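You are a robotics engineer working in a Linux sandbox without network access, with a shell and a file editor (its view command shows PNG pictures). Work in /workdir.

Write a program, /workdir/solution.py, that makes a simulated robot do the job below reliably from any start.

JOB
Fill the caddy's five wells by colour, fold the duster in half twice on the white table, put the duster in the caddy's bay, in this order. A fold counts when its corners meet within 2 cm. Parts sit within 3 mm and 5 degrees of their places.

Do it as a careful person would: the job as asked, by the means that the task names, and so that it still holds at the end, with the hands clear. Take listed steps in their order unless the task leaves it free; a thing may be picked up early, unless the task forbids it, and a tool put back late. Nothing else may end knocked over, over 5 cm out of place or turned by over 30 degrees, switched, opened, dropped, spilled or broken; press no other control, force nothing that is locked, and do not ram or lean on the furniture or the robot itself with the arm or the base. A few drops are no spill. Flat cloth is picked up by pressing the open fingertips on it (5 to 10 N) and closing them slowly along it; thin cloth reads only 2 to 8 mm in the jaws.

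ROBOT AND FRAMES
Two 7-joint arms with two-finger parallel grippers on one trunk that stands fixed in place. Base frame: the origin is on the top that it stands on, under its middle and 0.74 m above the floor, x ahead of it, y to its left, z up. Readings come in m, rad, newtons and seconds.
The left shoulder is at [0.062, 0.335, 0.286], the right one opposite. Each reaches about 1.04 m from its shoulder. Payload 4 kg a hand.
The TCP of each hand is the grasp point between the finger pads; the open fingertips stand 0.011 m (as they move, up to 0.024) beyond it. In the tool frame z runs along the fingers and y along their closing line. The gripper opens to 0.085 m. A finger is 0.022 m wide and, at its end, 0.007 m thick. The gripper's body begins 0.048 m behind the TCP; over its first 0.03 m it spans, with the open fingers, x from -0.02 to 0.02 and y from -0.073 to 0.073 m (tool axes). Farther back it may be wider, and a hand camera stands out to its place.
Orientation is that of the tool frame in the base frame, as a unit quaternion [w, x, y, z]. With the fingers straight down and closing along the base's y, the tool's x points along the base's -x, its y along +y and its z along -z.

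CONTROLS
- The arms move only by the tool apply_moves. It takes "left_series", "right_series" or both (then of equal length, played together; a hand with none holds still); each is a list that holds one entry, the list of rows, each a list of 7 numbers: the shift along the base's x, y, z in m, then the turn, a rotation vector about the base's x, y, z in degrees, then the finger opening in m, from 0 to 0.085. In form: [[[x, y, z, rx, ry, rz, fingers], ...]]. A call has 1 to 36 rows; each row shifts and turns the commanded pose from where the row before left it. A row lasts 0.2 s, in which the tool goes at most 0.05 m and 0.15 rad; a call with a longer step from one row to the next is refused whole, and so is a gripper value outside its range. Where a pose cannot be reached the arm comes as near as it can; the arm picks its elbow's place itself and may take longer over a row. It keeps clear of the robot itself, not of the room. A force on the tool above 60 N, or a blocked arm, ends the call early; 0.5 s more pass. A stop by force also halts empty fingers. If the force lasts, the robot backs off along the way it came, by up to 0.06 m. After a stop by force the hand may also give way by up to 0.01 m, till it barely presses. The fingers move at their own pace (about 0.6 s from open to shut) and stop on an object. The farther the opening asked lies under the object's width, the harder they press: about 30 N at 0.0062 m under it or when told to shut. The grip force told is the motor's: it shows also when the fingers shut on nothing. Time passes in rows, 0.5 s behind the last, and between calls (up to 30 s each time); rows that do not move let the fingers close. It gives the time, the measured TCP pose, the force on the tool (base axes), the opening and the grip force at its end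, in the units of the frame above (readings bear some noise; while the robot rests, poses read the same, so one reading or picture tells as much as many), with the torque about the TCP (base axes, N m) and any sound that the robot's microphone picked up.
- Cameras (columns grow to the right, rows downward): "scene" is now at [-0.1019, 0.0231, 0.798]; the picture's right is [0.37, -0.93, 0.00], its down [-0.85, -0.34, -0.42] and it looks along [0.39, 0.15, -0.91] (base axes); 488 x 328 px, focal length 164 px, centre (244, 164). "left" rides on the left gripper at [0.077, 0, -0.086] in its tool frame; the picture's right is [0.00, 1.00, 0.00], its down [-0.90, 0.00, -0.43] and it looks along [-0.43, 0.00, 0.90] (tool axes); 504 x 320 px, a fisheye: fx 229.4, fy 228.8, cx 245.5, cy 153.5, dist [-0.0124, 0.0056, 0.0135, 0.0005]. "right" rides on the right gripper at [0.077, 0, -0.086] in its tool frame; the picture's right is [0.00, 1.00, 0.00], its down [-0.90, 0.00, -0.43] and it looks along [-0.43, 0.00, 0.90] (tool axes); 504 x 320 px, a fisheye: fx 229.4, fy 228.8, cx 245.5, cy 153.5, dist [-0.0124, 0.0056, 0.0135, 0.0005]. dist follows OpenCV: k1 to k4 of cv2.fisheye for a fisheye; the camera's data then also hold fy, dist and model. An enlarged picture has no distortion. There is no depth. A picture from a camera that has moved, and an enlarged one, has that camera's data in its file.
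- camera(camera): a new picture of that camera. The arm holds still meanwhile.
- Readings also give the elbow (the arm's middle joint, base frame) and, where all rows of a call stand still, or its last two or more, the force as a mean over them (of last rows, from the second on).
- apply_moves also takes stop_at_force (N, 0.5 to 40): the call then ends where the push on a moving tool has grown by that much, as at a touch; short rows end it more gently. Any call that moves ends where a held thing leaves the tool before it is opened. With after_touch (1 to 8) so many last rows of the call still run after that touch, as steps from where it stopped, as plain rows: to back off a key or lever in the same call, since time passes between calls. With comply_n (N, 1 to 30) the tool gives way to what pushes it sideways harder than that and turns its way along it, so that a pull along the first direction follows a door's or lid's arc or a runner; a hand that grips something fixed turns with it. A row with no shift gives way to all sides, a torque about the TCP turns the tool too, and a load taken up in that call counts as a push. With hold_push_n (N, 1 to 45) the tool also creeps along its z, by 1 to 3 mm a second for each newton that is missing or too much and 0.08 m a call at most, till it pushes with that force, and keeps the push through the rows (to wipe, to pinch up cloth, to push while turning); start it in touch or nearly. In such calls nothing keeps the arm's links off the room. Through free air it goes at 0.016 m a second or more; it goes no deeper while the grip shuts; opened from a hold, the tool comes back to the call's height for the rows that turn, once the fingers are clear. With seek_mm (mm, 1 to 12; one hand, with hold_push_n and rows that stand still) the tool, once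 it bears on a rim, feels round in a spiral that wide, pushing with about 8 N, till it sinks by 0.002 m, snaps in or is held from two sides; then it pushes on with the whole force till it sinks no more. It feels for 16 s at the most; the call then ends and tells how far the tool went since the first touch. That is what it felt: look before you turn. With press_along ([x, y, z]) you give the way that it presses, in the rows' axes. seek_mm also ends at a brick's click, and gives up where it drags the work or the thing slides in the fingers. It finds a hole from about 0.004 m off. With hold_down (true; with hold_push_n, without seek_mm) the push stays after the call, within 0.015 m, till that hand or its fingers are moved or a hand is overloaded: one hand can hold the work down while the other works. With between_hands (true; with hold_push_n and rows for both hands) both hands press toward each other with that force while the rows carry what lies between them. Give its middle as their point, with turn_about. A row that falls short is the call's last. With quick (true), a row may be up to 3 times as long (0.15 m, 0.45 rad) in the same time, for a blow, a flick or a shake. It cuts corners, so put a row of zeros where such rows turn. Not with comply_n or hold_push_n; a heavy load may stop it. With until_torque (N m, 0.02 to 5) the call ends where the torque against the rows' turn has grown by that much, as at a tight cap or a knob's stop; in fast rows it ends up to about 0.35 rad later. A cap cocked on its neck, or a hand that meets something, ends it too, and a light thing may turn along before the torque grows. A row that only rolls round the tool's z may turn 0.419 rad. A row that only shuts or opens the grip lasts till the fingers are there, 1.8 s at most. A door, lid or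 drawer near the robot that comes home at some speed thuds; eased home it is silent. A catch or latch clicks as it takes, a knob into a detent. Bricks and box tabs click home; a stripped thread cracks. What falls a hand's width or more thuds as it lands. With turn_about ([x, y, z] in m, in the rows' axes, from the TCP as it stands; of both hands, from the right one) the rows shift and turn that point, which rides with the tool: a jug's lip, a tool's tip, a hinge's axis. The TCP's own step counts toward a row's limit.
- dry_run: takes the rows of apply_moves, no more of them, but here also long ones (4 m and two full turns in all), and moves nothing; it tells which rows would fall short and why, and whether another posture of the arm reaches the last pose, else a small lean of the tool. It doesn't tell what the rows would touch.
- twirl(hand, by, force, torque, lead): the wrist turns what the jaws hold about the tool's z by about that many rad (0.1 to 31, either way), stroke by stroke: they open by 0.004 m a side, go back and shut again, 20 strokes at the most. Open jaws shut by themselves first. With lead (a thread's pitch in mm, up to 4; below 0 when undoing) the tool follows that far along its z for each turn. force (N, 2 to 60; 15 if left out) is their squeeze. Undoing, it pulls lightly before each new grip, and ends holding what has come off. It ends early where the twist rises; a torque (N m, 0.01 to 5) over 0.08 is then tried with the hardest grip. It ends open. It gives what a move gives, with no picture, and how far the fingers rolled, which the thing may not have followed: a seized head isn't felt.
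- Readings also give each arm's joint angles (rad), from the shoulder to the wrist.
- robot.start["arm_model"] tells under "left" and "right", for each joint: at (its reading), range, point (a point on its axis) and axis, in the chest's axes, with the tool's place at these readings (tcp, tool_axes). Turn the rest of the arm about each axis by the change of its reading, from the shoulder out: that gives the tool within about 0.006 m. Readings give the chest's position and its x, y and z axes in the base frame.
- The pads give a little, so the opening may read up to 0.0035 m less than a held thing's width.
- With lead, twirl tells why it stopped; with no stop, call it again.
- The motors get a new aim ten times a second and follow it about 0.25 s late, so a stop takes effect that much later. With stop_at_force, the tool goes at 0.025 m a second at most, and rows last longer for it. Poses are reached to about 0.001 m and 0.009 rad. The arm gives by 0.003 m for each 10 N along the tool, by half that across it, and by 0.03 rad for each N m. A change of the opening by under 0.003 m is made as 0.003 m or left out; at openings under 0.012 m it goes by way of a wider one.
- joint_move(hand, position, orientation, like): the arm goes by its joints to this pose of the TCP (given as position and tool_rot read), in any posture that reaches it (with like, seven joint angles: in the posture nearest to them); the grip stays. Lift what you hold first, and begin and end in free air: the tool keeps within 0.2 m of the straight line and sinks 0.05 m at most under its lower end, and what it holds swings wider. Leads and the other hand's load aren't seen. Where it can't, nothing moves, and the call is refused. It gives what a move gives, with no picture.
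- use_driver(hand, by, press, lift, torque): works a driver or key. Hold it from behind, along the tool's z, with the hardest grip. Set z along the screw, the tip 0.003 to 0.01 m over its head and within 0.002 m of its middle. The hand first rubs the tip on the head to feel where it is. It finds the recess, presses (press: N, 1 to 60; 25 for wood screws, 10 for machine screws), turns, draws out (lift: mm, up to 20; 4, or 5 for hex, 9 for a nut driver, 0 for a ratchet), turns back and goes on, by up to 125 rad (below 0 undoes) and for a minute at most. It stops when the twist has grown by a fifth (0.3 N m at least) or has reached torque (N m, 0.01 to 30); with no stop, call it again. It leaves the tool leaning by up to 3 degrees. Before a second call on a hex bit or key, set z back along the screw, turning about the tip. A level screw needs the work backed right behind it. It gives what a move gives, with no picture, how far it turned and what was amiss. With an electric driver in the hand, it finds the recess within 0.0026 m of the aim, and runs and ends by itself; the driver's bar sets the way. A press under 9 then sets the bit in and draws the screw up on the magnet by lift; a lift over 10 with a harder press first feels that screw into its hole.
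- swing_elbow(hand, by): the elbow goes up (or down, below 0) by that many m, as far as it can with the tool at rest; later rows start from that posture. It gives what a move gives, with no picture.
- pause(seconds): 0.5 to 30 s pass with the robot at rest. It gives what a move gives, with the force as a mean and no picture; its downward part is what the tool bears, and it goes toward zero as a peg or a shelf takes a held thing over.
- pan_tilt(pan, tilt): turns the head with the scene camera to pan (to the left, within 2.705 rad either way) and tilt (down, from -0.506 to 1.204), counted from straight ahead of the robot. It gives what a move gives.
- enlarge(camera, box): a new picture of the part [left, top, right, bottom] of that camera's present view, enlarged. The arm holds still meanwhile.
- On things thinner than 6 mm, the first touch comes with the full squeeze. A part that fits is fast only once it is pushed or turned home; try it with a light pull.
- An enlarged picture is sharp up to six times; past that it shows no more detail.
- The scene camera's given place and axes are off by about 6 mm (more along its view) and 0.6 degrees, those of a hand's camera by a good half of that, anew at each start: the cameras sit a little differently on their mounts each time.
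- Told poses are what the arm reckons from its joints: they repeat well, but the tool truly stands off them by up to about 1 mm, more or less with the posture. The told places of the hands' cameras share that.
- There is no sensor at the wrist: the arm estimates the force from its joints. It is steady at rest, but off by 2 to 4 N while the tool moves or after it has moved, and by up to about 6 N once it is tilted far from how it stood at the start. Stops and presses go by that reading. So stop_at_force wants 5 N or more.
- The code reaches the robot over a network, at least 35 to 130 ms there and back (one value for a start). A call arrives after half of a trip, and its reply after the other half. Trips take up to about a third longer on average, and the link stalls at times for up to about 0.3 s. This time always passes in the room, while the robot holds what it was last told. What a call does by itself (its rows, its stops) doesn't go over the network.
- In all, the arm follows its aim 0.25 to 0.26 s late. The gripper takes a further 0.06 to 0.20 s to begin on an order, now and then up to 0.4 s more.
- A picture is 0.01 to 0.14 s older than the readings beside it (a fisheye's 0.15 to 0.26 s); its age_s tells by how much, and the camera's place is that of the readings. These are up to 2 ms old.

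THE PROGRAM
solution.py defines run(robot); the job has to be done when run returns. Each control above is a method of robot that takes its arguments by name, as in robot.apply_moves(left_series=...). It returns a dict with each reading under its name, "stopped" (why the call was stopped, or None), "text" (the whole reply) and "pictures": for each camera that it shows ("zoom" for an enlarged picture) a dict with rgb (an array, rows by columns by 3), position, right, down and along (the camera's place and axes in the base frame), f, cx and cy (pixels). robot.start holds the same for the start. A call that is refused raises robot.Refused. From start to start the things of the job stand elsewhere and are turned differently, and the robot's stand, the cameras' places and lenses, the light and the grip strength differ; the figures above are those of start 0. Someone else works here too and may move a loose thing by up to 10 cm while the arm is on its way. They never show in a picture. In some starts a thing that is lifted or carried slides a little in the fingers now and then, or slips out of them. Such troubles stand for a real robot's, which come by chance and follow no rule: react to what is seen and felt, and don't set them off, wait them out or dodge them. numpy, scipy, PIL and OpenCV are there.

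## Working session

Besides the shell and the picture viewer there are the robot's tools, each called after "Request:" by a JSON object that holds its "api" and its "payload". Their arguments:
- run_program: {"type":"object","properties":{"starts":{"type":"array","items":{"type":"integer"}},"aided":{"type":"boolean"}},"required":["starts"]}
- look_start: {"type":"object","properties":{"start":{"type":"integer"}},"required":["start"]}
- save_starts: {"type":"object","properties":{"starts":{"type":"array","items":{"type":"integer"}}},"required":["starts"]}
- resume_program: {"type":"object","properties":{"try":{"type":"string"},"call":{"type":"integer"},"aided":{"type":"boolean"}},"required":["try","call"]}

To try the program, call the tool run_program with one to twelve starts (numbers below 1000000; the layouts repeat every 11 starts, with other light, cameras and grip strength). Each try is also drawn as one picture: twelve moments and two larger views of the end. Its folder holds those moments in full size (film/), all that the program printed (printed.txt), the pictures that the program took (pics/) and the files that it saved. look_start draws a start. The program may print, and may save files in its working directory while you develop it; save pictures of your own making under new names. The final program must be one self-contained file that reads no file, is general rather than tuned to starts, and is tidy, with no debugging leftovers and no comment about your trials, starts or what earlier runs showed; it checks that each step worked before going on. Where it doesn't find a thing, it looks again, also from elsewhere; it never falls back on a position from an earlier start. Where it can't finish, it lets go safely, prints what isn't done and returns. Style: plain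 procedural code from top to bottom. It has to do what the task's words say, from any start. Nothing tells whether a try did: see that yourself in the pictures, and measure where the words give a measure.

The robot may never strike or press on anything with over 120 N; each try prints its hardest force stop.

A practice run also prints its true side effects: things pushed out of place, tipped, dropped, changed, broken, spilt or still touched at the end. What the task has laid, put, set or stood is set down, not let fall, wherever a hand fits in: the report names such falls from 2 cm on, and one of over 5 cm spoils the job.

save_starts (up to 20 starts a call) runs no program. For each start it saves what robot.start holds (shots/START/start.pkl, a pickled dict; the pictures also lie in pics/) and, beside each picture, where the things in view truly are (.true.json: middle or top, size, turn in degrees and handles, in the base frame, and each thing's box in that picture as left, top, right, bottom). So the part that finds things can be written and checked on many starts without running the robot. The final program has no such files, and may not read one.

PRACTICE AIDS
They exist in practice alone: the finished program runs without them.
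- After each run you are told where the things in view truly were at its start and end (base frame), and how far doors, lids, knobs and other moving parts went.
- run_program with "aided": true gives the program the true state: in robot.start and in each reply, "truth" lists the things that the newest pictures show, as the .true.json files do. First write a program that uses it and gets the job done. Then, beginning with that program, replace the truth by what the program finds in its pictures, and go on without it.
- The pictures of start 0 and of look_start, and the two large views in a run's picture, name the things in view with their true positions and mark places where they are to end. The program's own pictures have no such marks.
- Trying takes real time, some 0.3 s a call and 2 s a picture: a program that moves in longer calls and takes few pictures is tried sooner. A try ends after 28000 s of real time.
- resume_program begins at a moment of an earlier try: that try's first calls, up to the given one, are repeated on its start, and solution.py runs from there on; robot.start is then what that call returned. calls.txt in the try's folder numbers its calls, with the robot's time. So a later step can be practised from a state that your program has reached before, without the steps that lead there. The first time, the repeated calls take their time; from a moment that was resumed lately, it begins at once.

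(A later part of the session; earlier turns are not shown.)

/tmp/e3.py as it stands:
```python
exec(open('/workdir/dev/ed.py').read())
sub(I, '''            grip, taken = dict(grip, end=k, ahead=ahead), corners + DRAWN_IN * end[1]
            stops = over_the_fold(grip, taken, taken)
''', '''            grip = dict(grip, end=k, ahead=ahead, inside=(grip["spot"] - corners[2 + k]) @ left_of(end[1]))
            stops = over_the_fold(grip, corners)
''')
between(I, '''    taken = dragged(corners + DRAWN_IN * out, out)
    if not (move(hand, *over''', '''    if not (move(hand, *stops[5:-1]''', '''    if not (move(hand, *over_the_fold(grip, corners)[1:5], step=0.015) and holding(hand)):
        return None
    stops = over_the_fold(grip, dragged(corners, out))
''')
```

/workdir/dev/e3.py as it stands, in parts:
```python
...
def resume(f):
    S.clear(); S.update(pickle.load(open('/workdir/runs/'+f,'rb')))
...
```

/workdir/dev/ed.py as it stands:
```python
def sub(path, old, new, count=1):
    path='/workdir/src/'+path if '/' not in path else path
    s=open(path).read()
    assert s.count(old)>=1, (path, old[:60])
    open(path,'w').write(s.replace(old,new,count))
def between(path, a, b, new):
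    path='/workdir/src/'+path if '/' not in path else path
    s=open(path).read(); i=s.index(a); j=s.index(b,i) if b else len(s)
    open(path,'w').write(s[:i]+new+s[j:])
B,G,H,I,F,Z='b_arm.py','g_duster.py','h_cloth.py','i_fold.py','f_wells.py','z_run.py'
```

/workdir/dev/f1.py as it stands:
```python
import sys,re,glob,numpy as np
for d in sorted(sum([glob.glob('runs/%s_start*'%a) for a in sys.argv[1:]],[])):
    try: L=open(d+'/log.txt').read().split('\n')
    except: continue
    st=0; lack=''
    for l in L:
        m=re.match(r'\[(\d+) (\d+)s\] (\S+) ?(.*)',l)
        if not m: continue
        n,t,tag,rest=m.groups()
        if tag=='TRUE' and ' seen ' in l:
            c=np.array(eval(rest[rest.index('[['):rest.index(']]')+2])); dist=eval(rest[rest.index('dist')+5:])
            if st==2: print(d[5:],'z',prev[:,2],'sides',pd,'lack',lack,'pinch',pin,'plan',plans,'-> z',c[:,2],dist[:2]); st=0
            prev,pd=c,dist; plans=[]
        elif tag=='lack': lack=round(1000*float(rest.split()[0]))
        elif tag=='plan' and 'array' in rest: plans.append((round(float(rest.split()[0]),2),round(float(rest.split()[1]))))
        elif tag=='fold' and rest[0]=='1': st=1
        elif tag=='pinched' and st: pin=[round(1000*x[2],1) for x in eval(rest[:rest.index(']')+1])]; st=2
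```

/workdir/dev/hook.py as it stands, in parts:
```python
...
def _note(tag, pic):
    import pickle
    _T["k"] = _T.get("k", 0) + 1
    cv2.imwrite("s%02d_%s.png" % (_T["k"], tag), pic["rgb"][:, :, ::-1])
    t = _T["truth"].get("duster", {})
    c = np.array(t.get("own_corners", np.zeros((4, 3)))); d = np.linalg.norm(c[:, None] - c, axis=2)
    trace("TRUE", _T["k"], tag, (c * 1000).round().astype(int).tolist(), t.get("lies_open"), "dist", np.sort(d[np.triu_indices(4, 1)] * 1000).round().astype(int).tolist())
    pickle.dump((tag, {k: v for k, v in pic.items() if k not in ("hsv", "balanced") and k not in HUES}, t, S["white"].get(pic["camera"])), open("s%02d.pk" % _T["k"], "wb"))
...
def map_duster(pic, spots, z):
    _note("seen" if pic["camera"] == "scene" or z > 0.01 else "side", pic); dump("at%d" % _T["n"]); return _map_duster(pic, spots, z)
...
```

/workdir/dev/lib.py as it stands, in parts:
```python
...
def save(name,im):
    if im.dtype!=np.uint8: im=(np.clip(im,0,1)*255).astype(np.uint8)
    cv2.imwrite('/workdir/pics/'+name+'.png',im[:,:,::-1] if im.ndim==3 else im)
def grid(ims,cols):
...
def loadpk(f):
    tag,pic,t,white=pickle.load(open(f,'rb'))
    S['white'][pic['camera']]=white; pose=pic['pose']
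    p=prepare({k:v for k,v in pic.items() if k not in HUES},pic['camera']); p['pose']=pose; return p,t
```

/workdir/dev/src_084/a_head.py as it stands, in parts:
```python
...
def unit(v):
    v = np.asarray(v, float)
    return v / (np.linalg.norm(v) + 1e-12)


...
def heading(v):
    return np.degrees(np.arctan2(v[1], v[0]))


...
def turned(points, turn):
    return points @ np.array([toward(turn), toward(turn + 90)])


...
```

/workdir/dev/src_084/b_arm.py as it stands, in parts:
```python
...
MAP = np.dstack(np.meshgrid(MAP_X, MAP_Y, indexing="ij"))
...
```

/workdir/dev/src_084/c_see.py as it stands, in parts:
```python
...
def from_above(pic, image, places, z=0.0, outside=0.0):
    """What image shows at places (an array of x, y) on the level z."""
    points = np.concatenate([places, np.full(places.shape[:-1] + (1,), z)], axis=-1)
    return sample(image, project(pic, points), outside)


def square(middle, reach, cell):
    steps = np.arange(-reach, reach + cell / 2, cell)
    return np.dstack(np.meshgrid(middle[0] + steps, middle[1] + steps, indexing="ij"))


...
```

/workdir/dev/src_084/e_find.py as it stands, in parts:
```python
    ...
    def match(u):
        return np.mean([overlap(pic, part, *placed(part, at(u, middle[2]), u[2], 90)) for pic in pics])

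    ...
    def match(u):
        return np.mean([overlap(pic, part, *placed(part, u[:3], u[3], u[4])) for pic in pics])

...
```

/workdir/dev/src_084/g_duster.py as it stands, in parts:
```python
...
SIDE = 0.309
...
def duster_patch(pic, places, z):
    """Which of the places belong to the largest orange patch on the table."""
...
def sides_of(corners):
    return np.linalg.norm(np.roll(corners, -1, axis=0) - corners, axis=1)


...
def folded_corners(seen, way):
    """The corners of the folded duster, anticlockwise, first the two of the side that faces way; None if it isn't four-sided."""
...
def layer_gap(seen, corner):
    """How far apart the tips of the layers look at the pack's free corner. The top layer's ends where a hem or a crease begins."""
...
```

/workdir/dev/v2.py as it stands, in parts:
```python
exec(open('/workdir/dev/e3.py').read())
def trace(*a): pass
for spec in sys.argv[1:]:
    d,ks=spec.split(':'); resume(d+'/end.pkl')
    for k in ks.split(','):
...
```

```bash
cd /workdir; python3 - <<'E'
import re,glob
n=0
for d in sorted(glob.glob('runs/*_start*')):
    try: L=open(d+'/log.txt').read().split('\n')
    except: continue
    for i,l in enumerate(L):
        if ' TRUE ' in l and ' seen ' in l:
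            n+=1
            c=eval(l[l.index('[['):l.index(']]')+2])
            if max(x[2] for x in c)>110 or min(x[2] for x in c)<-150:
                print(d,l[:120]); print('    ',[x[:70] for x in L[i-5:i]])
print(n)
E
grep -n -B6 -A3 "STOP joint_move" runs/08[2-4]_*/log.txt | cut -c1-240 | head -90
```

```text
runs/081_start26 [444 731s] TRUE 7 seen [[211, -41, 1], [209, -35, 1], [406, -42, 145], [397, -44, 137]] 0.31 dist [6, 12, 230, 232, 242,
     ['[438 722s] TRUE 4 under [[199, -38, 2], [200, -33, 1], [504, -70, -7],', '[440 726s] taken 0.0024', '[441 726s] TRUE 5 taken [[211, -41, 1], [209, -35, 1], [519, -74, 2], ', '[442 726s] TRUE 6 seen [[211, -41, 1], [209, -35, 1], [519, -74, 2], [', '[442 726s] refit [0.3735 0.0157 0.9658] [0.0007 0.0015 0.0024] [[0.539']
runs/082_start26 [458 745s] TRUE 8 seen [[444, -329, 156], [437, -339, 155], [442, -161, 1], [446, -167, 1]] 0.29 dist [7, 12, 224, 229, 
     ['[452 736s] TRUE 5 under [[445, -470, -7], [443, -469, -8], [442, -156,', '[454 740s] taken 0.0031', '[455 740s] TRUE 6 taken [[444, -474, -4], [444, -473, -5], [442, -157,', '[456 740s] TRUE 7 seen [[444, -474, -4], [444, -473, -5], [442, -157, ', '[456 740s] refit [ 0.3675 -0.3137 -0.2635] [0.0006 0.0013 0.0041] [[0.']
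runs/083_start40 [882 1464s] TRUE 23 seen [[438, -372, 154], [437, -218, 1], [439, -215, 6], [443, -370, 153]] 0.28 dist [5, 6, 214, 215,
     ['[876 1455s] TRUE 20 under [[437, -524, 2], [436, -214, 1], [438, -211,', '[878 1459s] taken 0.0032', '[879 1459s] TRUE 21 taken [[437, -525, 8], [437, -215, 1], [439, -212,', '[880 1459s] TRUE 22 seen [[437, -525, 8], [437, -215, 1], [439, -212, ', '[880 1459s] refit [ 0.3671 -0.3672 -0.7555] [0.0007 0.0015 0.0035] [[0']
runs/083_start44 [436 718s] TRUE 15 seen [[440, -379, 155], [446, -215, 3], [444, -212, 1], [434, -385, 153]] 0.28 dist [4, 9, 224, 227, 
     ['[430 709s] TRUE 12 under [[443, -521, 6], [446, -210, 3], [444, -207, ', '[432 713s] taken 0.0033', '[433 713s] TRUE 13 taken [[443, -524, 7], [446, -212, 3], [444, -209, ', '[434 713s] TRUE 14 seen [[443, -524, 7], [446, -212, 3], [444, -209, 1', '[434 713s] refit [ 0.3689 -0.3662  0.1344] [0.0005 0.0009 0.0023] [[0.']
runs/083_start45 [499 751s] TRUE 15 seen [[435, -208, 1], [424, -393, 149], [435, -375, 157], [441, -212, 1]] 0.29 dist [7, 23, 226, 229,
     ['[493 743s] TRUE 12 under [[434, -203, 1], [439, -515, 0], [442, -520, ', '[495 746s] taken 0.003', '[496 746s] TRUE 13 taken [[435, -205, 1], [438, -519, -1], [442, -524,', '[497 746s] TRUE 14 seen [[435, -205, 1], [438, -519, -1], [442, -524, ', '[497 746s] refit [ 0.3656 -0.3606  0.7834] [0.0006 0.0014 0.0057] [[0.']
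runs/083_start47 [556 952s] TRUE 22 seen [[439, -212, 1], [431, -396, 148], [441, -360, 149], [442, -215, 13]] 0.3 dist [13, 37, 199, 209
     ['[550 943s] TRUE 19 under [[439, -209, 1], [437, -521, -1], [441, -517,', '[552 946s] taken 0.0029', '[553 946s] TRUE 20 taken [[439, -212, 1], [437, -525, -2], [441, -522,', '[554 946s] TRUE 21 seen [[439, -212, 1], [437, -525, -2], [441, -522, ', '[554 946s] refit [ 0.3655 -0.3661 -0.3487] [0.0007 0.0019 0.0029] [[0.']
runs/083_start48 [386 601s] TRUE 12 seen [[442, -157, 1], [444, -327, 143], [443, -328, 152], [436, -161, 1]] 0.3 dist [7, 9, 219, 222, 2
     ['[380 592s] TRUE 9 under [[441, -152, 1], [446, -461, 2], [443, -468, 4', '[382 596s] taken 0.0025', '[383 596s] TRUE 10 taken [[442, -155, 1], [446, -466, 0], [443, -474, ', '[384 596s] TRUE 11 seen [[442, -155, 1], [446, -466, 0], [443, -474, 0', '[384 596s] refit [ 0.3655 -0.3147 -1.0298] [0.0005 0.0013 0.0027] [[0.']
runs/083_start49 [518 882s] TRUE 19 seen [[437, -364, 164], [441, -217, 6], [435, -211, 1], [411, -405, 146]] 0.3 dist [10, 52, 216, 224,
     ['[512 873s] TRUE 16 under [[438, -522, 4], [439, -210, 6], [434, -205, ', '[514 877s] taken 0.0031', '[515 877s] TRUE 17 taken [[437, -527, 13], [440, -212, 6], [434, -207,', '[516 877s] TRUE 18 seen [[437, -527, 13], [440, -212, 6], [434, -207, ', '[516 877s] refit [ 0.3632 -0.3634 -0.192 ] [0.0007 0.0017 0.0055] [[0.']
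runs/083_start50 [624 1146s] TRUE 23 seen [[429, -387, 145], [431, -217, 4], [434, -213, 6], [428, -383, 143]] 0.3 dist [5, 5, 217, 218, 
     ['[618 1137s] TRUE 20 under [[429, -518, -12], [431, -211, 4], [433, -20', '[620 1141s] taken 0.0036', '[621 1141s] TRUE 21 taken [[428, -526, -10], [431, -214, 4], [433, -20', '[622 1141s] TRUE 22 seen [[428, -526, -10], [431, -214, 4], [433, -209', '[622 1141s] refit [ 0.359  -0.3696  0.401 ] [0.0004 0.0009 0.002 ] [[0']
runs/083_start52 [555 992s] TRUE 25 seen [[445, 173, 1], [446, 179, 15], [437, 342, 145], [437, 340, 138]] 0.31 dist [7, 15, 203, 209, 21
     ['[549 983s] TRUE 22 under [[446, 175, 1], [447, 180, 15], [417, 474, 0]', '[551 987s] taken 0.0032', '[552 987s] TRUE 23 taken [[445, 174, 1], [447, 180, 15], [416, 480, 1]', '[553 987s] TRUE 24 seen [[445, 174, 1], [447, 180, 15], [416, 480, 1],', '[553 987s] refit [0.3524 0.3208 2.4316] [0.001  0.0033 0.0054] [[0.254']
runs/084_start55 [882 1530s] TRUE 30 seen [[412, -410, 154], [423, -349, 146], [420, -222, 19], [436, -220, 1]] 0.3 dist [24, 62, 180, 19
     ['[877 1521s] TRUE 28 under [[428, -524, -6], [429, -519, 3], [416, -210', '[879 1525s] taken 0.0029', '[880 1525s] TRUE 29 taken [[430, -527, -6], [428, -522, 1], [419, -215', '[880 1525s] fold 2', '[880 1525s] second right [ 0.368 -0.507] [-0.0028 -1.    ] 55 0 55']
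runs/084_start56 [452 756s] TRUE 11 seen [[215, 535, 137], [192, 592, 346], [209, 582, 124], [278, 508, 38]] 0.16 dist [49, 120, 133, 218
     ['[431 716s] unmoved 0 11975', "[436 724s] pinched [('left', 0.0262, 0.0032)] 10", '[438 729s] laid True [0.0017] ', '[440 737s] laid True [0.0017] ', '[447 751s] elbow left [0.1371 0.2956 0.6981] [0.186, 0.381, 0.6841]']
runs/084_start58 [668 1188s] TRUE 24 seen [[424, -334, 149], [425, -208, 15], [437, -206, 4], [424, -382, 152]] 0.27 dist [16, 48, 184, 1
     ['[663 1179s] TRUE 22 under [[439, -513, 13], [423, -205, 15], [436, -20', '[665 1183s] taken 0.0024', '[666 1183s] TRUE 23 taken [[439, -516, 14], [425, -208, 15], [437, -20', '[666 1183s] fold 2', '[666 1183s] second right [ 0.3681 -0.5061] [-0.0078 -1.    ] 55 0 55']
runs/084_start59 [436 721s] TRUE 14 seen [[431, -343, 153], [441, -156, 1], [445, -157, 5], [432, -340, 142]] 0.3 dist [6, 11, 229, 232, 
     ['[431 713s] TRUE 12 under [[448, -467, -1], [439, -151, 1], [444, -153,', '[433 716s] taken 0.0029', '[434 716s] TRUE 13 taken [[448, -473, -1], [441, -156, 1], [445, -157,', '[434 716s] fold 2', '[434 716s] second right [ 0.3843 -0.4573] [ 0.0238 -0.9997] 55 0 55']
runs/084_start60 [664 1206s] TRUE 24 seen [[445, -380, 157], [420, -402, 146], [443, -213, 1], [443, -212, 2]] 0.29 dist [1, 35, 229, 229
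     ['[659 1198s] TRUE 22 under [[446, -521, 6], [438, -522, 3], [441, -208,', '[661 1202s] taken 0.0029', '[662 1202s] TRUE 23 taken [[446, -526, 4], [438, -527, 4], [442, -211,', '[662 1202s] fold 2', '[662 1202s] second right [ 0.3761 -0.507 ] [ 0.0006 -1.    ] 55 0 55']
runs/084_start62 [475 790s] TRUE 16 seen [[441, -208, 1], [434, -360, 142], [439, -363, 154], [444, -211, 5]] 0.28 dist [6, 13, 203, 207,
     ['[470 782s] TRUE 14 under [[439, -204, 1], [433, -517, -2], [436, -518,', '[472 786s] taken 0.0023', '[473 786s] TRUE 15 taken [[441, -208, 1], [431, -521, -7], [435, -522,', '[473 786s] fold 2', '[473 786s] second right [ 0.3754 -0.5071] [-0.0118 -0.9999] 55 0 55']
runs/084_start63 [710 1246s] TRUE 24 seen [[367, 157, 10], [363, 160, 5], [374, 326, 156], [367, 307, 150]] 0.29 dist [7, 21, 205, 207, 2
     ['[705 1237s] TRUE 22 under [[368, 155, 10], [364, 158, 5], [376, 475, -', '[707 1241s] taken 0.0023', '[708 1241s] TRUE 23 taken [[366, 157, 10], [363, 160, 5], [373, 477, 4', '[708 1241s] fold 2', '[708 1241s] second left [0.4266 0.459 ] [0.0003 1.    ] 55 0 55']
runs/084_start64 [878 1597s] TRUE 35 seen [[452, -266, 159], [455, -119, 4], [455, -111, 1], [439, -284, 148]] 0.31 dist [9, 25, 214, 220
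     ['[873 1589s] TRUE 33 under [[448, -419, -5], [454, -115, 4], [454, -106', '[875 1593s] taken 0.0027', '[876 1593s] TRUE 34 taken [[450, -425, 10], [455, -117, 4], [455, -108', '[876 1593s] fold 2', '[876 1593s] second right [ 0.3928 -0.407 ] [-0.0019 -1.    ] 55 0 55']
1745
runs/083_start46/log.txt-175-[344 594s] NOTE ['right hand out of reach, approached as far as the arm can: row 2 (row 2: the arm would meet the other arm; short by 0.008 m and 0.0 rad)']
runs/083_start46/log.txt-176-[352 609s] NOTE ['right hand out of reach, approached as far as the arm can: row 5 (row 5: the arm would meet the other arm; short by 0.015 m and 0.0 rad)']
runs/083_start46/log.txt-177-[352 609s] elbow left [0.272  0.1976 0.6245] [0.346, 0.2951, 0.5931]
runs/083_start46/log.txt-178-[353 611s] hard to park left [   0.4999    0.0543    0.155  -105.2747   -0.1126   -0.2301    0.07  ]
runs/083_start46/log.txt-179-[355 619s] hard to park right [  0.3803   0.2559   0.1135  29.6676  -0.0543 -10.1028   0.03  ]
runs/083_start46/log.txt-180-[356 620s] NOTE ['right hand out of reach, approached as far as the arm can: row 3 (row 3: joint 4 at its end (1 is at the shoulder); short by 0.006 m and 0.0 rad)']
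runs/083_start46/log.txt:181:[357 623s] STOP joint_move stopped (right hand): the force on the tool passed its limit at 60 N (the readings are from after the stop); the commanded pose is now the measured on
runs/083_start46/log.txt:182:[358 625s] STOP joint_move stopped (right hand): the arm was blocked; the commanded pose is now the measured one
runs/083_start46/log.txt-183-[358 625s] unwind right [0.543, 0.883, -0.161, 0.6, -0.187, 1.953, -0.305] True [0.522, 0.866, -0.154, 0.616, -0.183, 1.944, -0.302]
runs/083_start46/log.txt-184-[360 625s] TRUE 8 seen [[398, 305, 10], [228, 135, 1], [279, -100, 10], [556, 37, 3]] 0.89 dist [241, 241, 309, 311, 342, 422]
runs/083_start46/log.txt-185-[360 625s] round 0 0.8867 ['flat', 'flat']
runs/083_start46/log.txt-186-[360 625s] plan 0.3029 -26.8997 [ 0. -1.] [0.38  0.152] {'left': array([-107.6303,    0.    ,    0.    ]), 'right': array([162.3697,   0.    ,   0.    ])}
runs/083_start46/log.txt-187-[360 625s] sites [([0.287, -0.07], 75, 'C', True, -3), ([0.52, 0.049], 165, 'C', True, -3)] 0.228 0 (0,) OVER
runs/083_start46/log.txt-188-[364 631s] STOP apply_moves stopped in row 2 (right hand): the arm was blocked; the commanded pose is now the measured one
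runs/083_start46/log.txt-189-[364 631s] hard to park right [ 0.4711  0.0316  0.3079 24.2568 19.8008 12.7469  0.03  ]
runs/083_start46/log.txt-190-[365 632s] NOTE ['right hand out of reach, approached as far as the arm can: row 1 (row 1: joint 6 at its end (1 is at the shoulder); short by 0.003 m and 0.0 rad)']
runs/083_start46/log.txt:191:[366 634s] STOP joint_move stopped (right hand): the arm was blocked (forearm on something outside); the commanded pose is now the measured one
runs/083_start46/log.txt:192:[367 635s] STOP joint_move stopped (right hand): the arm was blocked; the commanded pose is now the measured one
runs/083_start46/log.txt-193-[367 635s] unwind right [0.401, 0.846, -0.382, 0.541, -0.021, 2.019, -0.391] True [0.38, 0.827, -0.38, 0.567, -0.023, 2.004, -0.387]
runs/083_start46/log.txt-194-[369 635s] TRUE 9 seen [[398, 305, 10], [228, 135, 1], [279, -100, 10], [556, 37, 3]] 0.89 dist [241, 241, 309, 311, 342, 422]
runs/083_start46/log.txt-195-[369 635s] round 0 0.8867 ['flat', 'flat']
--
runs/083_start46/log.txt-198-[370 635s] DRY left hand would fall short: row 24, 25 (row 24: the arm would meet the other arm; short by 0.022 m and 0.052 rad; no clear posture reaches the last pose from here; it does with the tool turned by 
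runs/083_start46/log.txt-199-[371 635s] DRY left hand would fall short: row 25, 26 (row 25: the arm would meet the other arm; short by 0.012 m and 0.07 rad; no clear posture reaches the last pose from here; it does with the tool turned by [
runs/083_start46/log.txt-200-[372 635s] DRY left hand would fall short: row 29, 30 (row 29: the arm would meet the other arm; short by 0.024 m and 0.017 rad; no clear posture reaches the last pose from here; it does with the tool turned by 
runs/083_start46/log.txt-201-[376 641s] STOP apply_moves stopped in row 2 (right hand): the force on the tool passed its limit at 60 N (the readings are from after the stop); the commanded pose is now the me
runs/083_start46/log.txt-202-[376 641s] hard to park right [ 0.4849 -0.0106  0.3621 20.7055 19.0912 12.1445  0.03  ]
runs/083_start46/log.txt-203-[377 642s] NOTE ['right hand out of reach, approached as far as the arm can: row 1 (row 1: joint 6 at its end (1 is at the shoulder); short by 0.038 m and 0.0 rad)']
runs/083_start46/log.txt:204:[378 644s] STOP joint_move stopped (right hand): the arm was blocked (forearm on something outside); the commanded pose is now the measured one
runs/083_start46/log.txt:205:[379 645s] STOP joint_move stopped (right hand): the arm was blocked; the commanded pose is now the measured one
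runs/083_start46/log.txt-206-[379 645s] unwind right [0.396, 0.845, -0.391, 0.494, -0.017, 2.087, -0.391] True [0.367, 0.82, -0.389, 0.531, -0.017, 2.065, -0.389]
runs/083_start46/log.txt-207-[381 645s] TRUE 10 seen [[398, 305, 10], [228, 135, 1], [279, -100, 10], [556, 37, 3]] 0.89 dist [241, 241, 309, 311, 342, 422]
runs/083_start46/log.txt-208-[381 645s] round 0 0.8868 ['flat', 'flat']
```

```bash
cd /workdir; python3 dev/f1.py 074 083 084 072 | cut -c1-200; cat dev/e3.py | head -40
```

```text
072_start12 z [1 2 1 1] sides [288, 309, 312, 312, 413, 449] lack  pinch [2.9, 2.9] plan [(0.05, -82)] -> z [5 1 2 4] [10, 22]
072_start17 z [ 1  5  1 10] sides [306, 310, 311, 314, 434, 443] lack  pinch [2.9, 2.5] plan [(0.03, 0)] -> z [ 1  1  3 11] [13, 15]
072_start20 z [1 1 1 1] sides [310, 311, 312, 316, 437, 447] lack  pinch [2.4, 2.7] plan [(0.02, 2)] -> z [1 1 3 1] [7, 8]
072_start20 z [ 8  2  1 13] sides [303, 305, 306, 308, 421, 443] lack  pinch [2.4, 2.4] plan [(0.02, -1)] -> z [ 1  1  4 16] [16, 18]
074_start25 z [5 6 4 6] sides [306, 308, 310, 311, 433, 440] lack 6 pinch [4.5, 4.5] plan [(0.03, 0)] -> z [1 1 4 8] [8, 14]
074_start26 z [1 4 1 1] sides [313, 314, 314, 316, 442, 446] lack 3 pinch [2.4, 2.4] plan [(0.02, 4)] -> z [1 1 1 1] [6, 8]
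074_start33 z [1 4 7 1] sides [308, 310, 311, 312, 436, 441] lack 3 pinch [2.4, 5.6] plan [(0.03, 4)] -> z [2 8 6 1] [8, 14]
074_start37 z [2 1 1 4] sides [308, 311, 313, 317, 439, 444] lack 3 pinch [4.8, 3.3] plan [(0.01, -1)] -> z [1 4 1 1] [8, 17]
074_start39 z [5 5 2 7] sides [307, 309, 315, 315, 438, 443] lack 4 pinch [2.4, 6.3] plan [(0.03, -9)] -> z [ 5  1  1 12] [13, 26]
083_start40 z [1 1 5 1] sides [305, 309, 310, 311, 433, 441] lack 6 pinch [2.4, 6.9] plan [(0.07, 1), (0.11, 90)] -> z [2 1 6 6] [7, 9]
083_start43 z [1 2 1 5] sides [306, 308, 311, 312, 437, 439] lack 4 pinch [2.6, 2.3] plan [(0.58, -88)] -> z [ 4  1  7 10] [4, 7]
083_start44 z [4 1 1 7] sides [309, 310, 310, 312, 438, 439] lack 2 pinch [2.4, 2.4] plan [(0.07, -1)] -> z [9 3 1 1] [4, 10]
083_start45 z [4 5 1 1] sides [310, 311, 312, 313, 439, 442] lack 4 pinch [2.3, 2.3] plan [(0.08, 8), (0.11, -81)] -> z [1 1 3 1] [6, 7]
083_start47 z [ 8  1  1 11] sides [306, 307, 309, 313, 436, 438] lack 5 pinch [5.6, 2.3] plan [(0.07, 2), (0.11, -89)] -> z [ 1  1  2 13] [5, 12]
083_start48 z [1 1 3 1] sides [309, 310, 310, 310, 435, 441] lack 4 pinch [5.3, 5.9] plan [(0.07, -1), (0.11, 88)] -> z [1 2 2 1] [7, 9]
083_start49 z [6 2 3 2] sides [309, 312, 314, 315, 439, 445] lack 6 pinch [2.5, 2.5] plan [(0.08, 9), (0.11, -80)] -> z [7 6 1 1] [9, 9]
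083_start50 z [9 1 5 1] sides [310, 311, 313, 315, 439, 445] lack 6 pinch [3.2, 2.8] plan [(0.07, 2), (0.11, -90)] -> z [1 5 6 3] [5, 5]
083_start52 z [11  8  2  1] sides [310, 310, 311, 313, 439, 441] lack 4 pinch [2.5, 2.9] plan [(0.57, -89)] -> z [ 1 14  3  1] [2, 15]
084_start55 z [ 4  1  4 20] sides [303, 307, 311, 311, 429, 441] lack 2 pinch [4.8, 6.8] plan [(0.07, 4), (0.11, -87)] -> z [ 8  1  1 21] [18, 33]
084_start55 z [ 5  1 11 16] sides [305, 305, 307, 309, 430, 437] lack 5 pinch [2.4, 2.4] plan [(0.07, 1), (0.11, -88)] -> z [ 1  3 18  1] [8, 25]
084_start58 z [ 6 12  1 12] sides [307, 308, 310, 310, 430, 444] lack 4 pinch [2.4, 1.9] plan [(0.07, 7), (0.11, -82)] -> z [14 15  4  1] [17, 17]
084_start59 z [1 1 4 1] sides [311, 313, 314, 315, 441, 445] lack 1 pinch [2.3, 4.9] plan [(0.07, -5), (0.11, 85)] -> z [1 1 5 3] [3, 6]
084_start60 z [1 1 1 1] sides [310, 312, 313, 317, 441, 444] lack 3 pinch [2.4, 2.4] plan [(0.07, -4), (0.11, 86)] -> z [2 1 1 3] [2, 7]
084_start62 z [10  5  1  1] sides [306, 307, 308, 314, 434, 439] lack 5 pinch [4.9, 2.3] plan [(0.07, -1), (0.11, 90)] -> z [1 1 1 5] [4, 6]
084_start63 z [10  1 14  1] sides [308, 309, 311, 312, 437, 439] lack 5 pinch [2.3, 2.3] plan [(0.57, -88)] -> z [10  6  5  2] [6, 12]
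084_start64 z [1 1 1 9] sides [308, 310, 311, 312, 436, 441] lack 4 pinch [5.7, 2.4] plan [(0.08, -20), (0.1, 70)] -> z [ 2 11  7 13] [19, 26]
084_start64 z [ 5  1  3 10] sides [304, 308, 310, 310, 429, 442] lack 8 pinch [2.4, 5.1] plan [(0.07, 3), (0.11, -86)] -> z [7 4 1 1] [8, 9]
exec(open('/workdir/dev/fake.py').read())
def resume(f):
    S.clear(); S.update(pickle.load(open('/workdir/runs/'+f,'rb')))
def seen_of(d,k):
    pic,t=loadpk('/workdir/runs/%s/s%02d.pk'%(d,k)); return map_duster(pic,MAP[duster_patch(pic,MAP,0.002)],0.002)
```

```bash
cd /workdir; cat > dev/sc.py <<'E'
exec(open('/workdir/dev/e3.py').read())
import re
def trace(*a): pass
ims=[]
for d in sorted(sum([glob.glob('/workdir/runs/%s_start*'%a) for a in sys.argv[1:]],[])):
    try: L=open(d+'/log.txt').read().split('\n')
    except: continue
    st=0
    for l in L:
        m=re.match(r'\[(\d+) (\d+)s\] (\S+) ?(.*)',l)
        if not m: continue
        n,t,tag,rest=m.groups()
        if tag=='fold' and rest[0]=='1': st=1
        elif tag=='pinched' and st: st=2
        elif tag=='TRUE' and ' seen ' in l and st==2:
            st=0; k=int(rest.split()[0]); name=d.split('/')[-1]
            resume(name+'/end.pkl'); pic,tr=loadpk(d+'/s%02d.pk'%k); c=np.array(tr['own_corners'])
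            seen=map_duster(pic,MAP[duster_patch(pic,MAP,0.005)],0.005)
            mid=seen['places'][seen['patch']].mean(0); way=unit(mid-c[:,:2].mean(0))
            cs=folded_corners(seen,way)
            if cs is None: print(name,'none'); continue
            out=[]
            for j in (2,3):
                tip=cs[j]; inward=unit(unit(cs[j-1]-tip)+unit(cs[(j+1)%4]-tip))
                two=c[np.argsort(np.linalg.norm(c[:,:2]-tip,axis=1))[:2]]
                g=layer_gap(seen,{'tip':tip,'inward':inward})
                out.append('true %2.0f (flat %2.0f z %2.0f,%2.0f) seen %4.0f width %+3.0f'%(1000*np.linalg.norm(two[0]-two[1]),1000*np.linalg.norm((two[0]-two[1])[:2]),*(1000*two[:,2]),g*1000,1000*(sides_of(cs)[1 if j==2 else 3]-SIDE/2)))
                pl=tip+0.02*inward+turned(square((0,0),0.04,0.0005),heading(inward)-45)
                im=np.dstack([from_above(pic,pic['rgb'][...,q].astype(np.float32),pl,0.005) for q in range(3)]).astype(np.uint8).copy()
                cv2.putText(im,'%s %.0f/%.0f'%(name[-2:],1000*np.linalg.norm(two[0]-two[1]),g*1000),(45,150),0,0.5,(0,0,255),1); ims.append(im)
            print(name,k,' | '.join(out),(1000*(sides_of(cs)[[0,2]]-SIDE)).round())
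save('m',grid(ims,10))
E
python3 dev/sc.py 074 083 084 072
```

```text
072_start12 8 true 22 (flat 22 z  5, 4) seen   21 width  -3 | true 10 (flat 10 z  2, 1) seen    3 width  -1 [ 4. 16.]
072_start17 9 true 15 (flat 15 z  3, 1) seen    2 width  -2 | true 13 (flat  8 z  1,11) seen    8 width  -1 [-2. 10.]
072_start20 11 true  8 (flat  8 z  3, 1) seen    2 width  -2 | true  7 (flat  7 z  1, 1) seen    8 width  -5 [ 3. 11.]
072_start20 26 true 18 (flat 13 z  4,16) seen   14 width  -5 | true 16 (flat 16 z  1, 1) seen   26 width  -0 [2. 6.]
074_start25 16 true 14 (flat 14 z  4, 1) seen    3 width  -3 | true  8 (flat  3 z  8, 1) seen    3 width  -2 [1. 4.]
074_start26 13 true  6 (flat  6 z  1, 1) seen    1 width  -5 | true  8 (flat  8 z  1, 1) seen   13 width  -4 [-1.  7.]
074_start33 15 true 14 (flat 13 z  2, 8) seen   13 width  -3 | true  8 (flat  6 z  6, 1) seen    2 width  +7 [-0. 14.]
074_start37 7 true 17 (flat 17 z  1, 1) seen    2 width -18 | true  8 (flat  7 z  4, 1) seen    9 width  -3 [ 6. 11.]
074_start39 9 true 13 (flat  7 z 12, 1) seen    4 width  -2 | true 26 (flat 26 z  5, 1) seen    3 width  +0 [ 5. 10.]
083_start40 17 true  9 (flat  8 z  6, 2) seen   10 width  +5 | true  7 (flat  4 z  6, 1) seen    4 width  +5 [2. 5.]
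083_start43 29 true  4 (flat  3 z  4, 1) seen    4 width  -2 | true  7 (flat  6 z  7,10) seen    8 width  +1 [13.  7.]
083_start44 10 true 10 (flat  6 z  9, 1) seen    2 width  +1 | true  4 (flat  4 z  1, 3) seen    5 width  +2 [7. 5.]
083_start45 10 true  7 (flat  6 z  3, 1) seen    3 width  -2 | true  6 (flat  6 z  1, 1) seen    9 width  -5 [5. 6.]
083_start47 17 true  5 (flat  5 z  1, 2) seen   17 width  -1 | true 12 (flat  3 z 13, 1) seen    4 width  -1 [2. 3.]
083_start48 7 true  9 (flat  9 z  2, 2) seen  inf width  +3 | true  7 (flat  7 z  1, 1) seen   11 width  +1 [3. 7.]
083_start49 14 true  9 (flat  7 z  7, 1) seen    4 width  +6 | true  9 (flat  8 z  1, 6) seen    9 width  -3 [8. 7.]
083_start50 18 true  5 (flat  5 z  1, 3) seen   15 width  +1 | true  5 (flat  5 z  6, 5) seen    3 width  +6 [9. 8.]
083_start52 20 true 15 (flat  7 z  1,14) seen    5 width  -2 | true  2 (flat  1 z  3, 1) seen   17 width  +0 [9. 7.]
084_start55 10 true 33 (flat 26 z  1,21) seen  inf width -16 | true 18 (flat 16 z  8, 1) seen   17 width -21 [12. 17.]
084_start55 26 true  8 (flat  7 z  1, 3) seen    9 width  -1 | true 25 (flat 18 z  1,18) seen   14 width  -2 [6. 6.]
084_start58 20 true 17 (flat 11 z 14, 1) seen   19 width  +2 | true 17 (flat 13 z  4,15) seen    8 width  -1 [2. 9.]
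084_start59 10 true  3 (flat  2 z  3, 1) seen    2 width  +2 | true  6 (flat  5 z  5, 1) seen    2 width  +4 [4. 5.]
084_start60 20 true  7 (flat  7 z  2, 1) seen    2 width  -3 | true  2 (flat  0 z  3, 1) seen    1 width  +4 [7. 2.]
084_start62 12 true  4 (flat  4 z  1, 1) seen    6 width  -9 | true  6 (flat  4 z  5, 1) seen    9 width  -1 [3. 8.]
084_start63 20 true 12 (flat 12 z  2, 5) seen   14 width  +6 | true  6 (flat  4 z  6,10) seen    6 width  +1 [7. 5.]
084_start64 10 true 19 (flat 18 z  7,13) seen   18 width  +1 | true 26 (flat 24 z  2,11) seen   28 width  +4 [10. 22.]
084_start64 31 true  8 (flat  5 z  7, 1) seen    9 width  +2 | true  9 (flat  9 z  1, 4) seen   17 width  +3 [6. 8.]
```

View /workdir/pics/m.png

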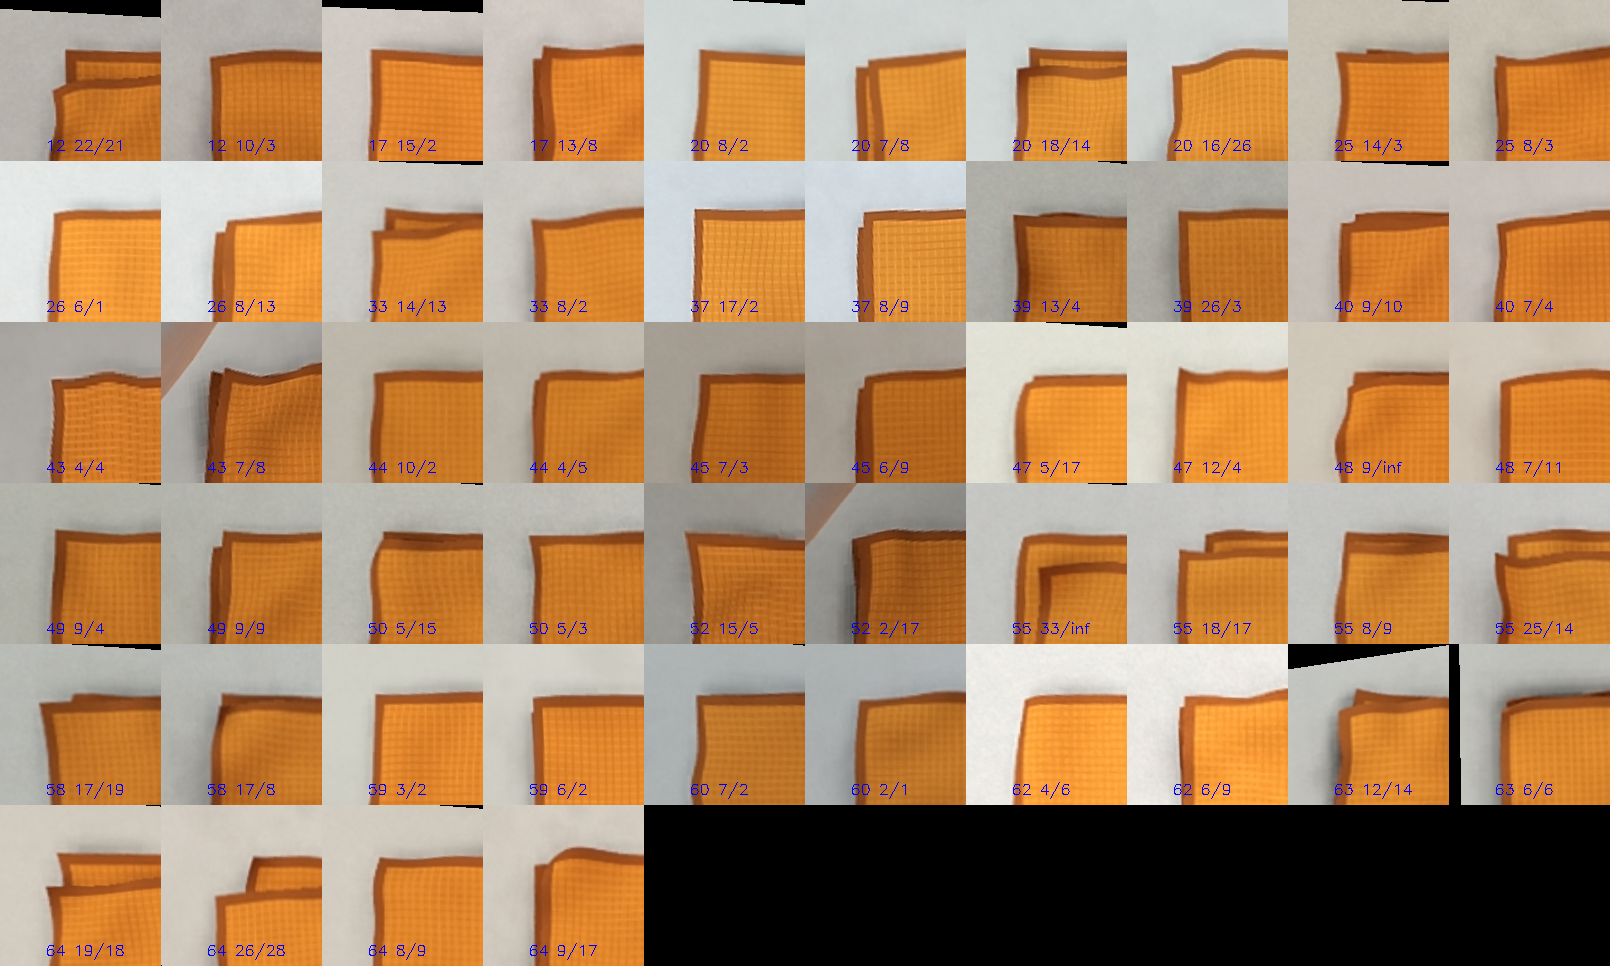

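```bash
cd /workdir; python3 - <<'E'
import re,glob,numpy as np
for d in sorted(glob.glob('runs/08[34]_start*')):
    try: L=open(d+'/log.txt').read().split('\n')
    except: continue
    out=[]
    for i,l in enumerate(L):
        m=re.match(r'\[(\d+) (\d+)s\] (\S+) ?(.*)',l)
        if not m: continue
        n,t,tag,rest=m.groups()
        if tag=='TRUE':
            c=np.array(eval(rest[rest.index('[['):rest.index(']]')+2])); dist=eval(rest[rest.index('dist')+5:])
        if tag=='round' and rest[0]=='2': out.append('table z%s %d'%(c[:,2],dist[-1]))
        if tag=='gap': out.append('gap %s(%d)'%(rest.split()[0],dist[-1]))
        if tag=='extra': out.append('x'+rest.split()[1])
        if tag=='taken': yaw=None
        if tag=='over' : out.append('OVER '+rest[7:].replace('  ',' '))
        if tag=='in': out.append('bay z%s %d'%(c[:,2],dist[-1]))
    if out: print(d[5:],' | '.join(out))
E
```

```text
083_start40 table z[8 1 6 6] 10 | table z[ 5 -6  2  3] 12 | OVER  [0.6975 0.7166] 0.0041 [ 0.3439  0.5932  0.0434 -33.4983 -10.5453 -45.993  0.  ] | bay z[12  5  9 10] 11
083_start44 table z[ 4  3  1 15] 20 | table z[ -2 -10 -11  11] 24 | OVER  [0.6973 0.7168] 0.0044 [ 0.3284  0.59   0.0434 -33.484 -10.5453 -45.993  0.  ] | bay z[10  9  7 19] 21
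083_start45 table z[1 7 5 2] 13 | table z[-11   4   0 -10] 16 | OVER  [0.7044 0.7098] 0.0049 [ 0.3778  0.5991  0.0434 -34.0551 -10.5453 -45.993  0.  ] | bay z[ 5 11  9  6] 24
083_start47 table z[ 1 13 13 13] 14 | table z[-15   7   6   3] 23 | OVER  [0.7055 0.7087] 0.0044 [ 0.3291  0.5896  0.0434 -34.1448 -10.5453 -45.993  0.  ] | bay z[ 5 16 17 20] 17
083_start49 table z[ 4  2  1 12] 15 | table z[-2 -4 -6  8] 16 | OVER  [0.7043 0.7099] 0.0039 [ 0.3333  0.5958  0.0434 -34.0413 -10.5453 -45.993  0.  ] | bay z[ 9  7  5 15] 14
083_start52 table z[1 8 5 5] 27 | table z[-1  5  0  0] 28 | table z[-8 -1 -8 -7] 29 | OVER  [-0.7093 -0.7049] 0.0047 [ 0.0225 -0.6372  0.0434 -34.45  10.5453 45.993  0.  ] | bay z[16  5  7  5] 26
084_start55 table z[10 10 10  1] 28 | gap 0.0117(28) | xinf | x0.0104 | table z[10 10 10  1] 28 | table z[ 11   9   8 -18] 32 | OVER  [0.7002 0.7139] 0.0048 [ 0.3359  0.5917  0.0434 -33.7147 -10.5453 -45.993  0.  ] | bay z[19 13 21  5] 26 | gap 0.029(26) | x0.0233 | x0.0326 | gap 0.0262(26) | x0.0283 | x0.0262
084_start58 table z[ 6 11  1 25] 27 | gap inf(27) | x0.0182 | x0.0188
084_start59 table z[11  1  2 10] 12 | gap 0.0161(12) | x0.0133 | x0.0163 | gap 0.0115(11) | x0.0089 | x0.0148 | table z[10  1  2  9] 11 | table z[  7 -12  -2   6] 21 | OVER  [0.7075 0.7067] 0.0052 [ 0.3776  0.6353  0.0434 -34.3019 -10.5453 -45.993  0.  ] | bay z[14  5  6 14] 15 | gap 0.0163(15) | x0.0106 | x0.0199 | gap 0.0122(16) | x0.0086 | x0.0173
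084_start60 table z[12 11  1  3] 13 | gap 0.0137(13) | x0.0116 | x0.0154 | table z[12 11  1  3] 13 | table z[11 10 -6 -5] 19 | OVER  [0.7133 0.7008] 0.0043 [ 0.3292  0.5903  0.0434 -34.7769 -10.5453 -45.993  0.  ] | bay z[14 14  5  7] 13 | gap 0.0179(13) | x0.0148 | x0.0173 | gap 0.0153(12) | x0.0119 | x0.0155
084_start62 table z[1 8 8 4] 11 | gap 0.0134(11) | x0.0123 | x0.013 | table z[1 8 8 4] 11 | table z[-14   4   0  -9] 19 | OVER  [0.7052 0.709 ] 0.0041 [ 0.3299  0.5899  0.0434 -34.1189 -10.5453 -45.993  0.  ] | bay z[ 5 16 13  9] 14 | gap 0.0147(14) | x0.0133 | x0.0153 | gap 0.0877(29) | x0.0761 | x0.0912
084_start63 table z[10  6 14  9] 14 | gap 0.0221(14) | x0.0229 | x0.0173 | gap 0.0142(9) | x0.0142 | x0.0103 | table z[10  6 13  9] 9 | table z[ 8  0 14  8] 15 | table z[ 7 -2 14  7] 17 | OVER  [-0.7076 -0.7067] 0.0042 [ 0.0203 -0.643  0.0434 -34.3084 10.5453 45.993  0.  ] | OVER  [-0.7244 -0.6893] 0.0042 [ 0.0152 -0.6337  0.0434 -35.6937 10.5453 45.993  0.  ] | bay z[14  5 16 13] 32 | gap 0.0375(32) | x0.0295 | x0.02
084_start64 table z[10  2  1 19] 23
```

```bash
cd /workdir; cat dev/cu.py; python3 - <<'E'
import re,glob,numpy as np
for d in sorted(glob.glob('runs/0[78]*_start*')):
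    try: L=open(d+'/log.txt').read().split('\n')
    except: continue
    pend=None
    for i,l in enumerate(L):
        m=re.match(r'\[(\d+) (\d+)s\] (\S+) ?(.*)',l)
        if not m: continue
        n,t,tag,rest=m.groups()
        if tag=='TRUE' and ' seen ' in l:
            c=np.array(eval(rest[rest.index('[['):rest.index(']]')+2]))
            if pend:
                print(d[5:],t,pend[0],[(pend[2][k,2],c[k,2]) for k in pend[1]],pin); pend=None
        if tag=='pinched': pin=[round(1000*x[2],1) for x in eval(rest[:rest.index(']')+1])]
        if tag=='uncurl':
            tips=re.findall(r'array\(\[\s*([-\d.]+)\s*,\s*([-\d.]+)',rest)
            pend=(rest.split()[0][:6],[int(np.argmin(np.linalg.norm(c[:,:2]/1000-np.array(p,float),axis=1))) for p in tips],c); pin=None
E
```

```text
import sys,re,glob,numpy as np,collections
rows=[]
for d in sorted(sum([glob.glob('runs/%s_start*'%a) for a in sys.argv[1:]],[])):
    try: L=open(d+'/log.txt').read().split('\n')
    except: continue
    prev=None; act=None
    for l in L:
        m=re.match(r'\[(\d+) (\d+)s\] (\S+) ?(.*)',l)
        if not m: continue
        n,t,tag,rest=m.groups()
        if tag=='TRUE' and ' seen ' in l:
            c=np.array(eval(rest[rest.index('[['):rest.index(']]')+2])); share=float(rest[rest.index(']]')+2:].split()[0])
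            if act and act['p']:
                for j,s in enumerate(act['s']):
                    k=np.argmin(np.linalg.norm(prev[:,:2]-1000*np.array(s[0]),axis=1)); dist=np.linalg.norm(prev[k,:2]-1000*np.array(s[0]))
                    if dist<50: rows.append((str(s[2])+('' if len(act['s'])>1 else '1'),act['over'],prev[k,2],c[k,2],share,dist,act['p'][0][j][2] if len(act['p'][0])>j else -1,len(act['p']),act['stop'],d[5:],int(rest.split()[0])))
            prev=c; act=None
        elif tag=='sites':
            try: act={'s':eval(rest[:rest.index(')]')+2]),'over':'OVER' in rest,'p':[],'stop':0}
            except: act=None
        elif tag=='pinched' and act: act['p'].append(eval(rest[:rest.index(']')+1]))
        elif tag=='STOP' and act: act['stop']=1
g=collections.defaultdict(list)
for r in rows: g[r[0]].append(r)
for k,v in g.items():
    lo=[r for r in v if r[2]<=4]; hi=[r for r in v if r[2]>=9]
    print(k,len(v),'low before:',len(lo),'after>=9: %.2f >=14: %.2f'%(np.mean([r[3]>=9 for r in lo]) if lo else 0,np.mean([r[3]>=14 for r in lo]) if lo else 0),'| high before',len(hi),[(int(r[2]),int(r[3])) for r in hi][:40])
print()
for r in rows:
    if r[0]=='C' and r[2]<=4 and r[3]>=9: print(r)
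lo=[r for r in rows if r[0]=='C' and r[2]<=4]
for a,b in ((0,.0013),(.0013,.0021),(.0021,.0026),(.0026,.0033),(.0033,.02)):
    v=[r[3] for r in lo if a<=r[6]<b]; print(a,b,len(v),np.mean(np.array(v)>=9))
for a,b in ((0,30),(30,34),(34,38),(38,42),(42,50)):
    v=[r[3] for r in lo if a<=r[5]<b]; print(a,b,len(v),np.mean(np.array(v)>=9))
074_start25 720 0.01 [(np.int64(13), np.int64(12))] [2.0]
074_start25 754 0.01 [(np.int64(12), np.int64(9))] [2.5]
074_start25 791 0.01 [(np.int64(9), np.int64(6))] [2.0]
074_start27 786 0.01 [(np.int64(1), np.int64(1))] [2.4]
074_start28 747 0.019 [(np.int64(10), np.int64(11))] [3.2]
074_start28 785 0.019 [(np.int64(11), np.int64(11))] [2.3]
074_start28 821 0.019 [(np.int64(11), np.int64(11))] [3.2]
074_start28 856 0.019 [(np.int64(11), np.int64(11))] [2.9]
074_start28 892 0.019 [(np.int64(11), np.int64(11))] [2.3]
074_start28 929 0.019 [(np.int64(11), np.int64(11))] [2.3]
074_start28 966 0.019 [(np.int64(11), np.int64(11))] [2.3]
074_start29 885 0.01 [(np.int64(9), np.int64(7))] [2.3]
074_start29 960 0.01 [(np.int64(8), np.int64(7))] [3.9]
074_start31 837 0.01 [(np.int64(8), np.int64(6))] [2.1]
074_start33 860 0.01 [(np.int64(11), np.int64(7))] [0.0]
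074_start34 805 0.019 [(np.int64(25), np.int64(20))] [2.9]
074_start34 841 0.019 [(np.int64(20), np.int64(19))] [2.4]
074_start34 875 0.019 [(np.int64(19), np.int64(19))] [2.9]
074_start34 910 0.019 [(np.int64(19), np.int64(19))] [2.4]
074_start34 944 0.019 [(np.int64(19), np.int64(19))] [1.9]
074_start36 763 0.019 [(np.int64(22), np.int64(15))] [2.9]
074_start36 798 0.019 [(np.int64(15), np.int64(14))] [2.9]
074_start36 836 0.019 [(np.int64(14), np.int64(15))] [2.9]
074_start36 874 0.019 [(np.int64(15), np.int64(12))] [2.9]
074_start36 909 0.019 [(np.int64(12), np.int64(9))] [2.9]
074_start36 946 0.019 [(np.int64(9), np.int64(8))] [2.9]
074_start39 506 0.01 [(np.int64(22), np.int64(7)), (np.int64(8), np.int64(5))] [3.3, 2.1]
083_start40 1162 0.009 [(np.int64(2), np.int64(1))] [1.5]
083_start41 783 0.009 [(np.int64(1), np.int64(1))] [2.3]
083_start44 633 0.009 [(np.int64(5), np.int64(7))] [2.4]
083_start47 586 0.009 [(np.int64(12), np.int64(15))] [2.0]
083_start47 772 0.009 [(np.int64(19), np.int64(11))] [2.3]
084_start55 1417 0.009 [(np.int64(22), np.int64(16))] [2.0]
084_start57 725 0.009 [(np.int64(1), np.int64(1))] [1.7]
084_start60 945 0.009 [(np.int64(3), np.int64(2))] [0.0]
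```

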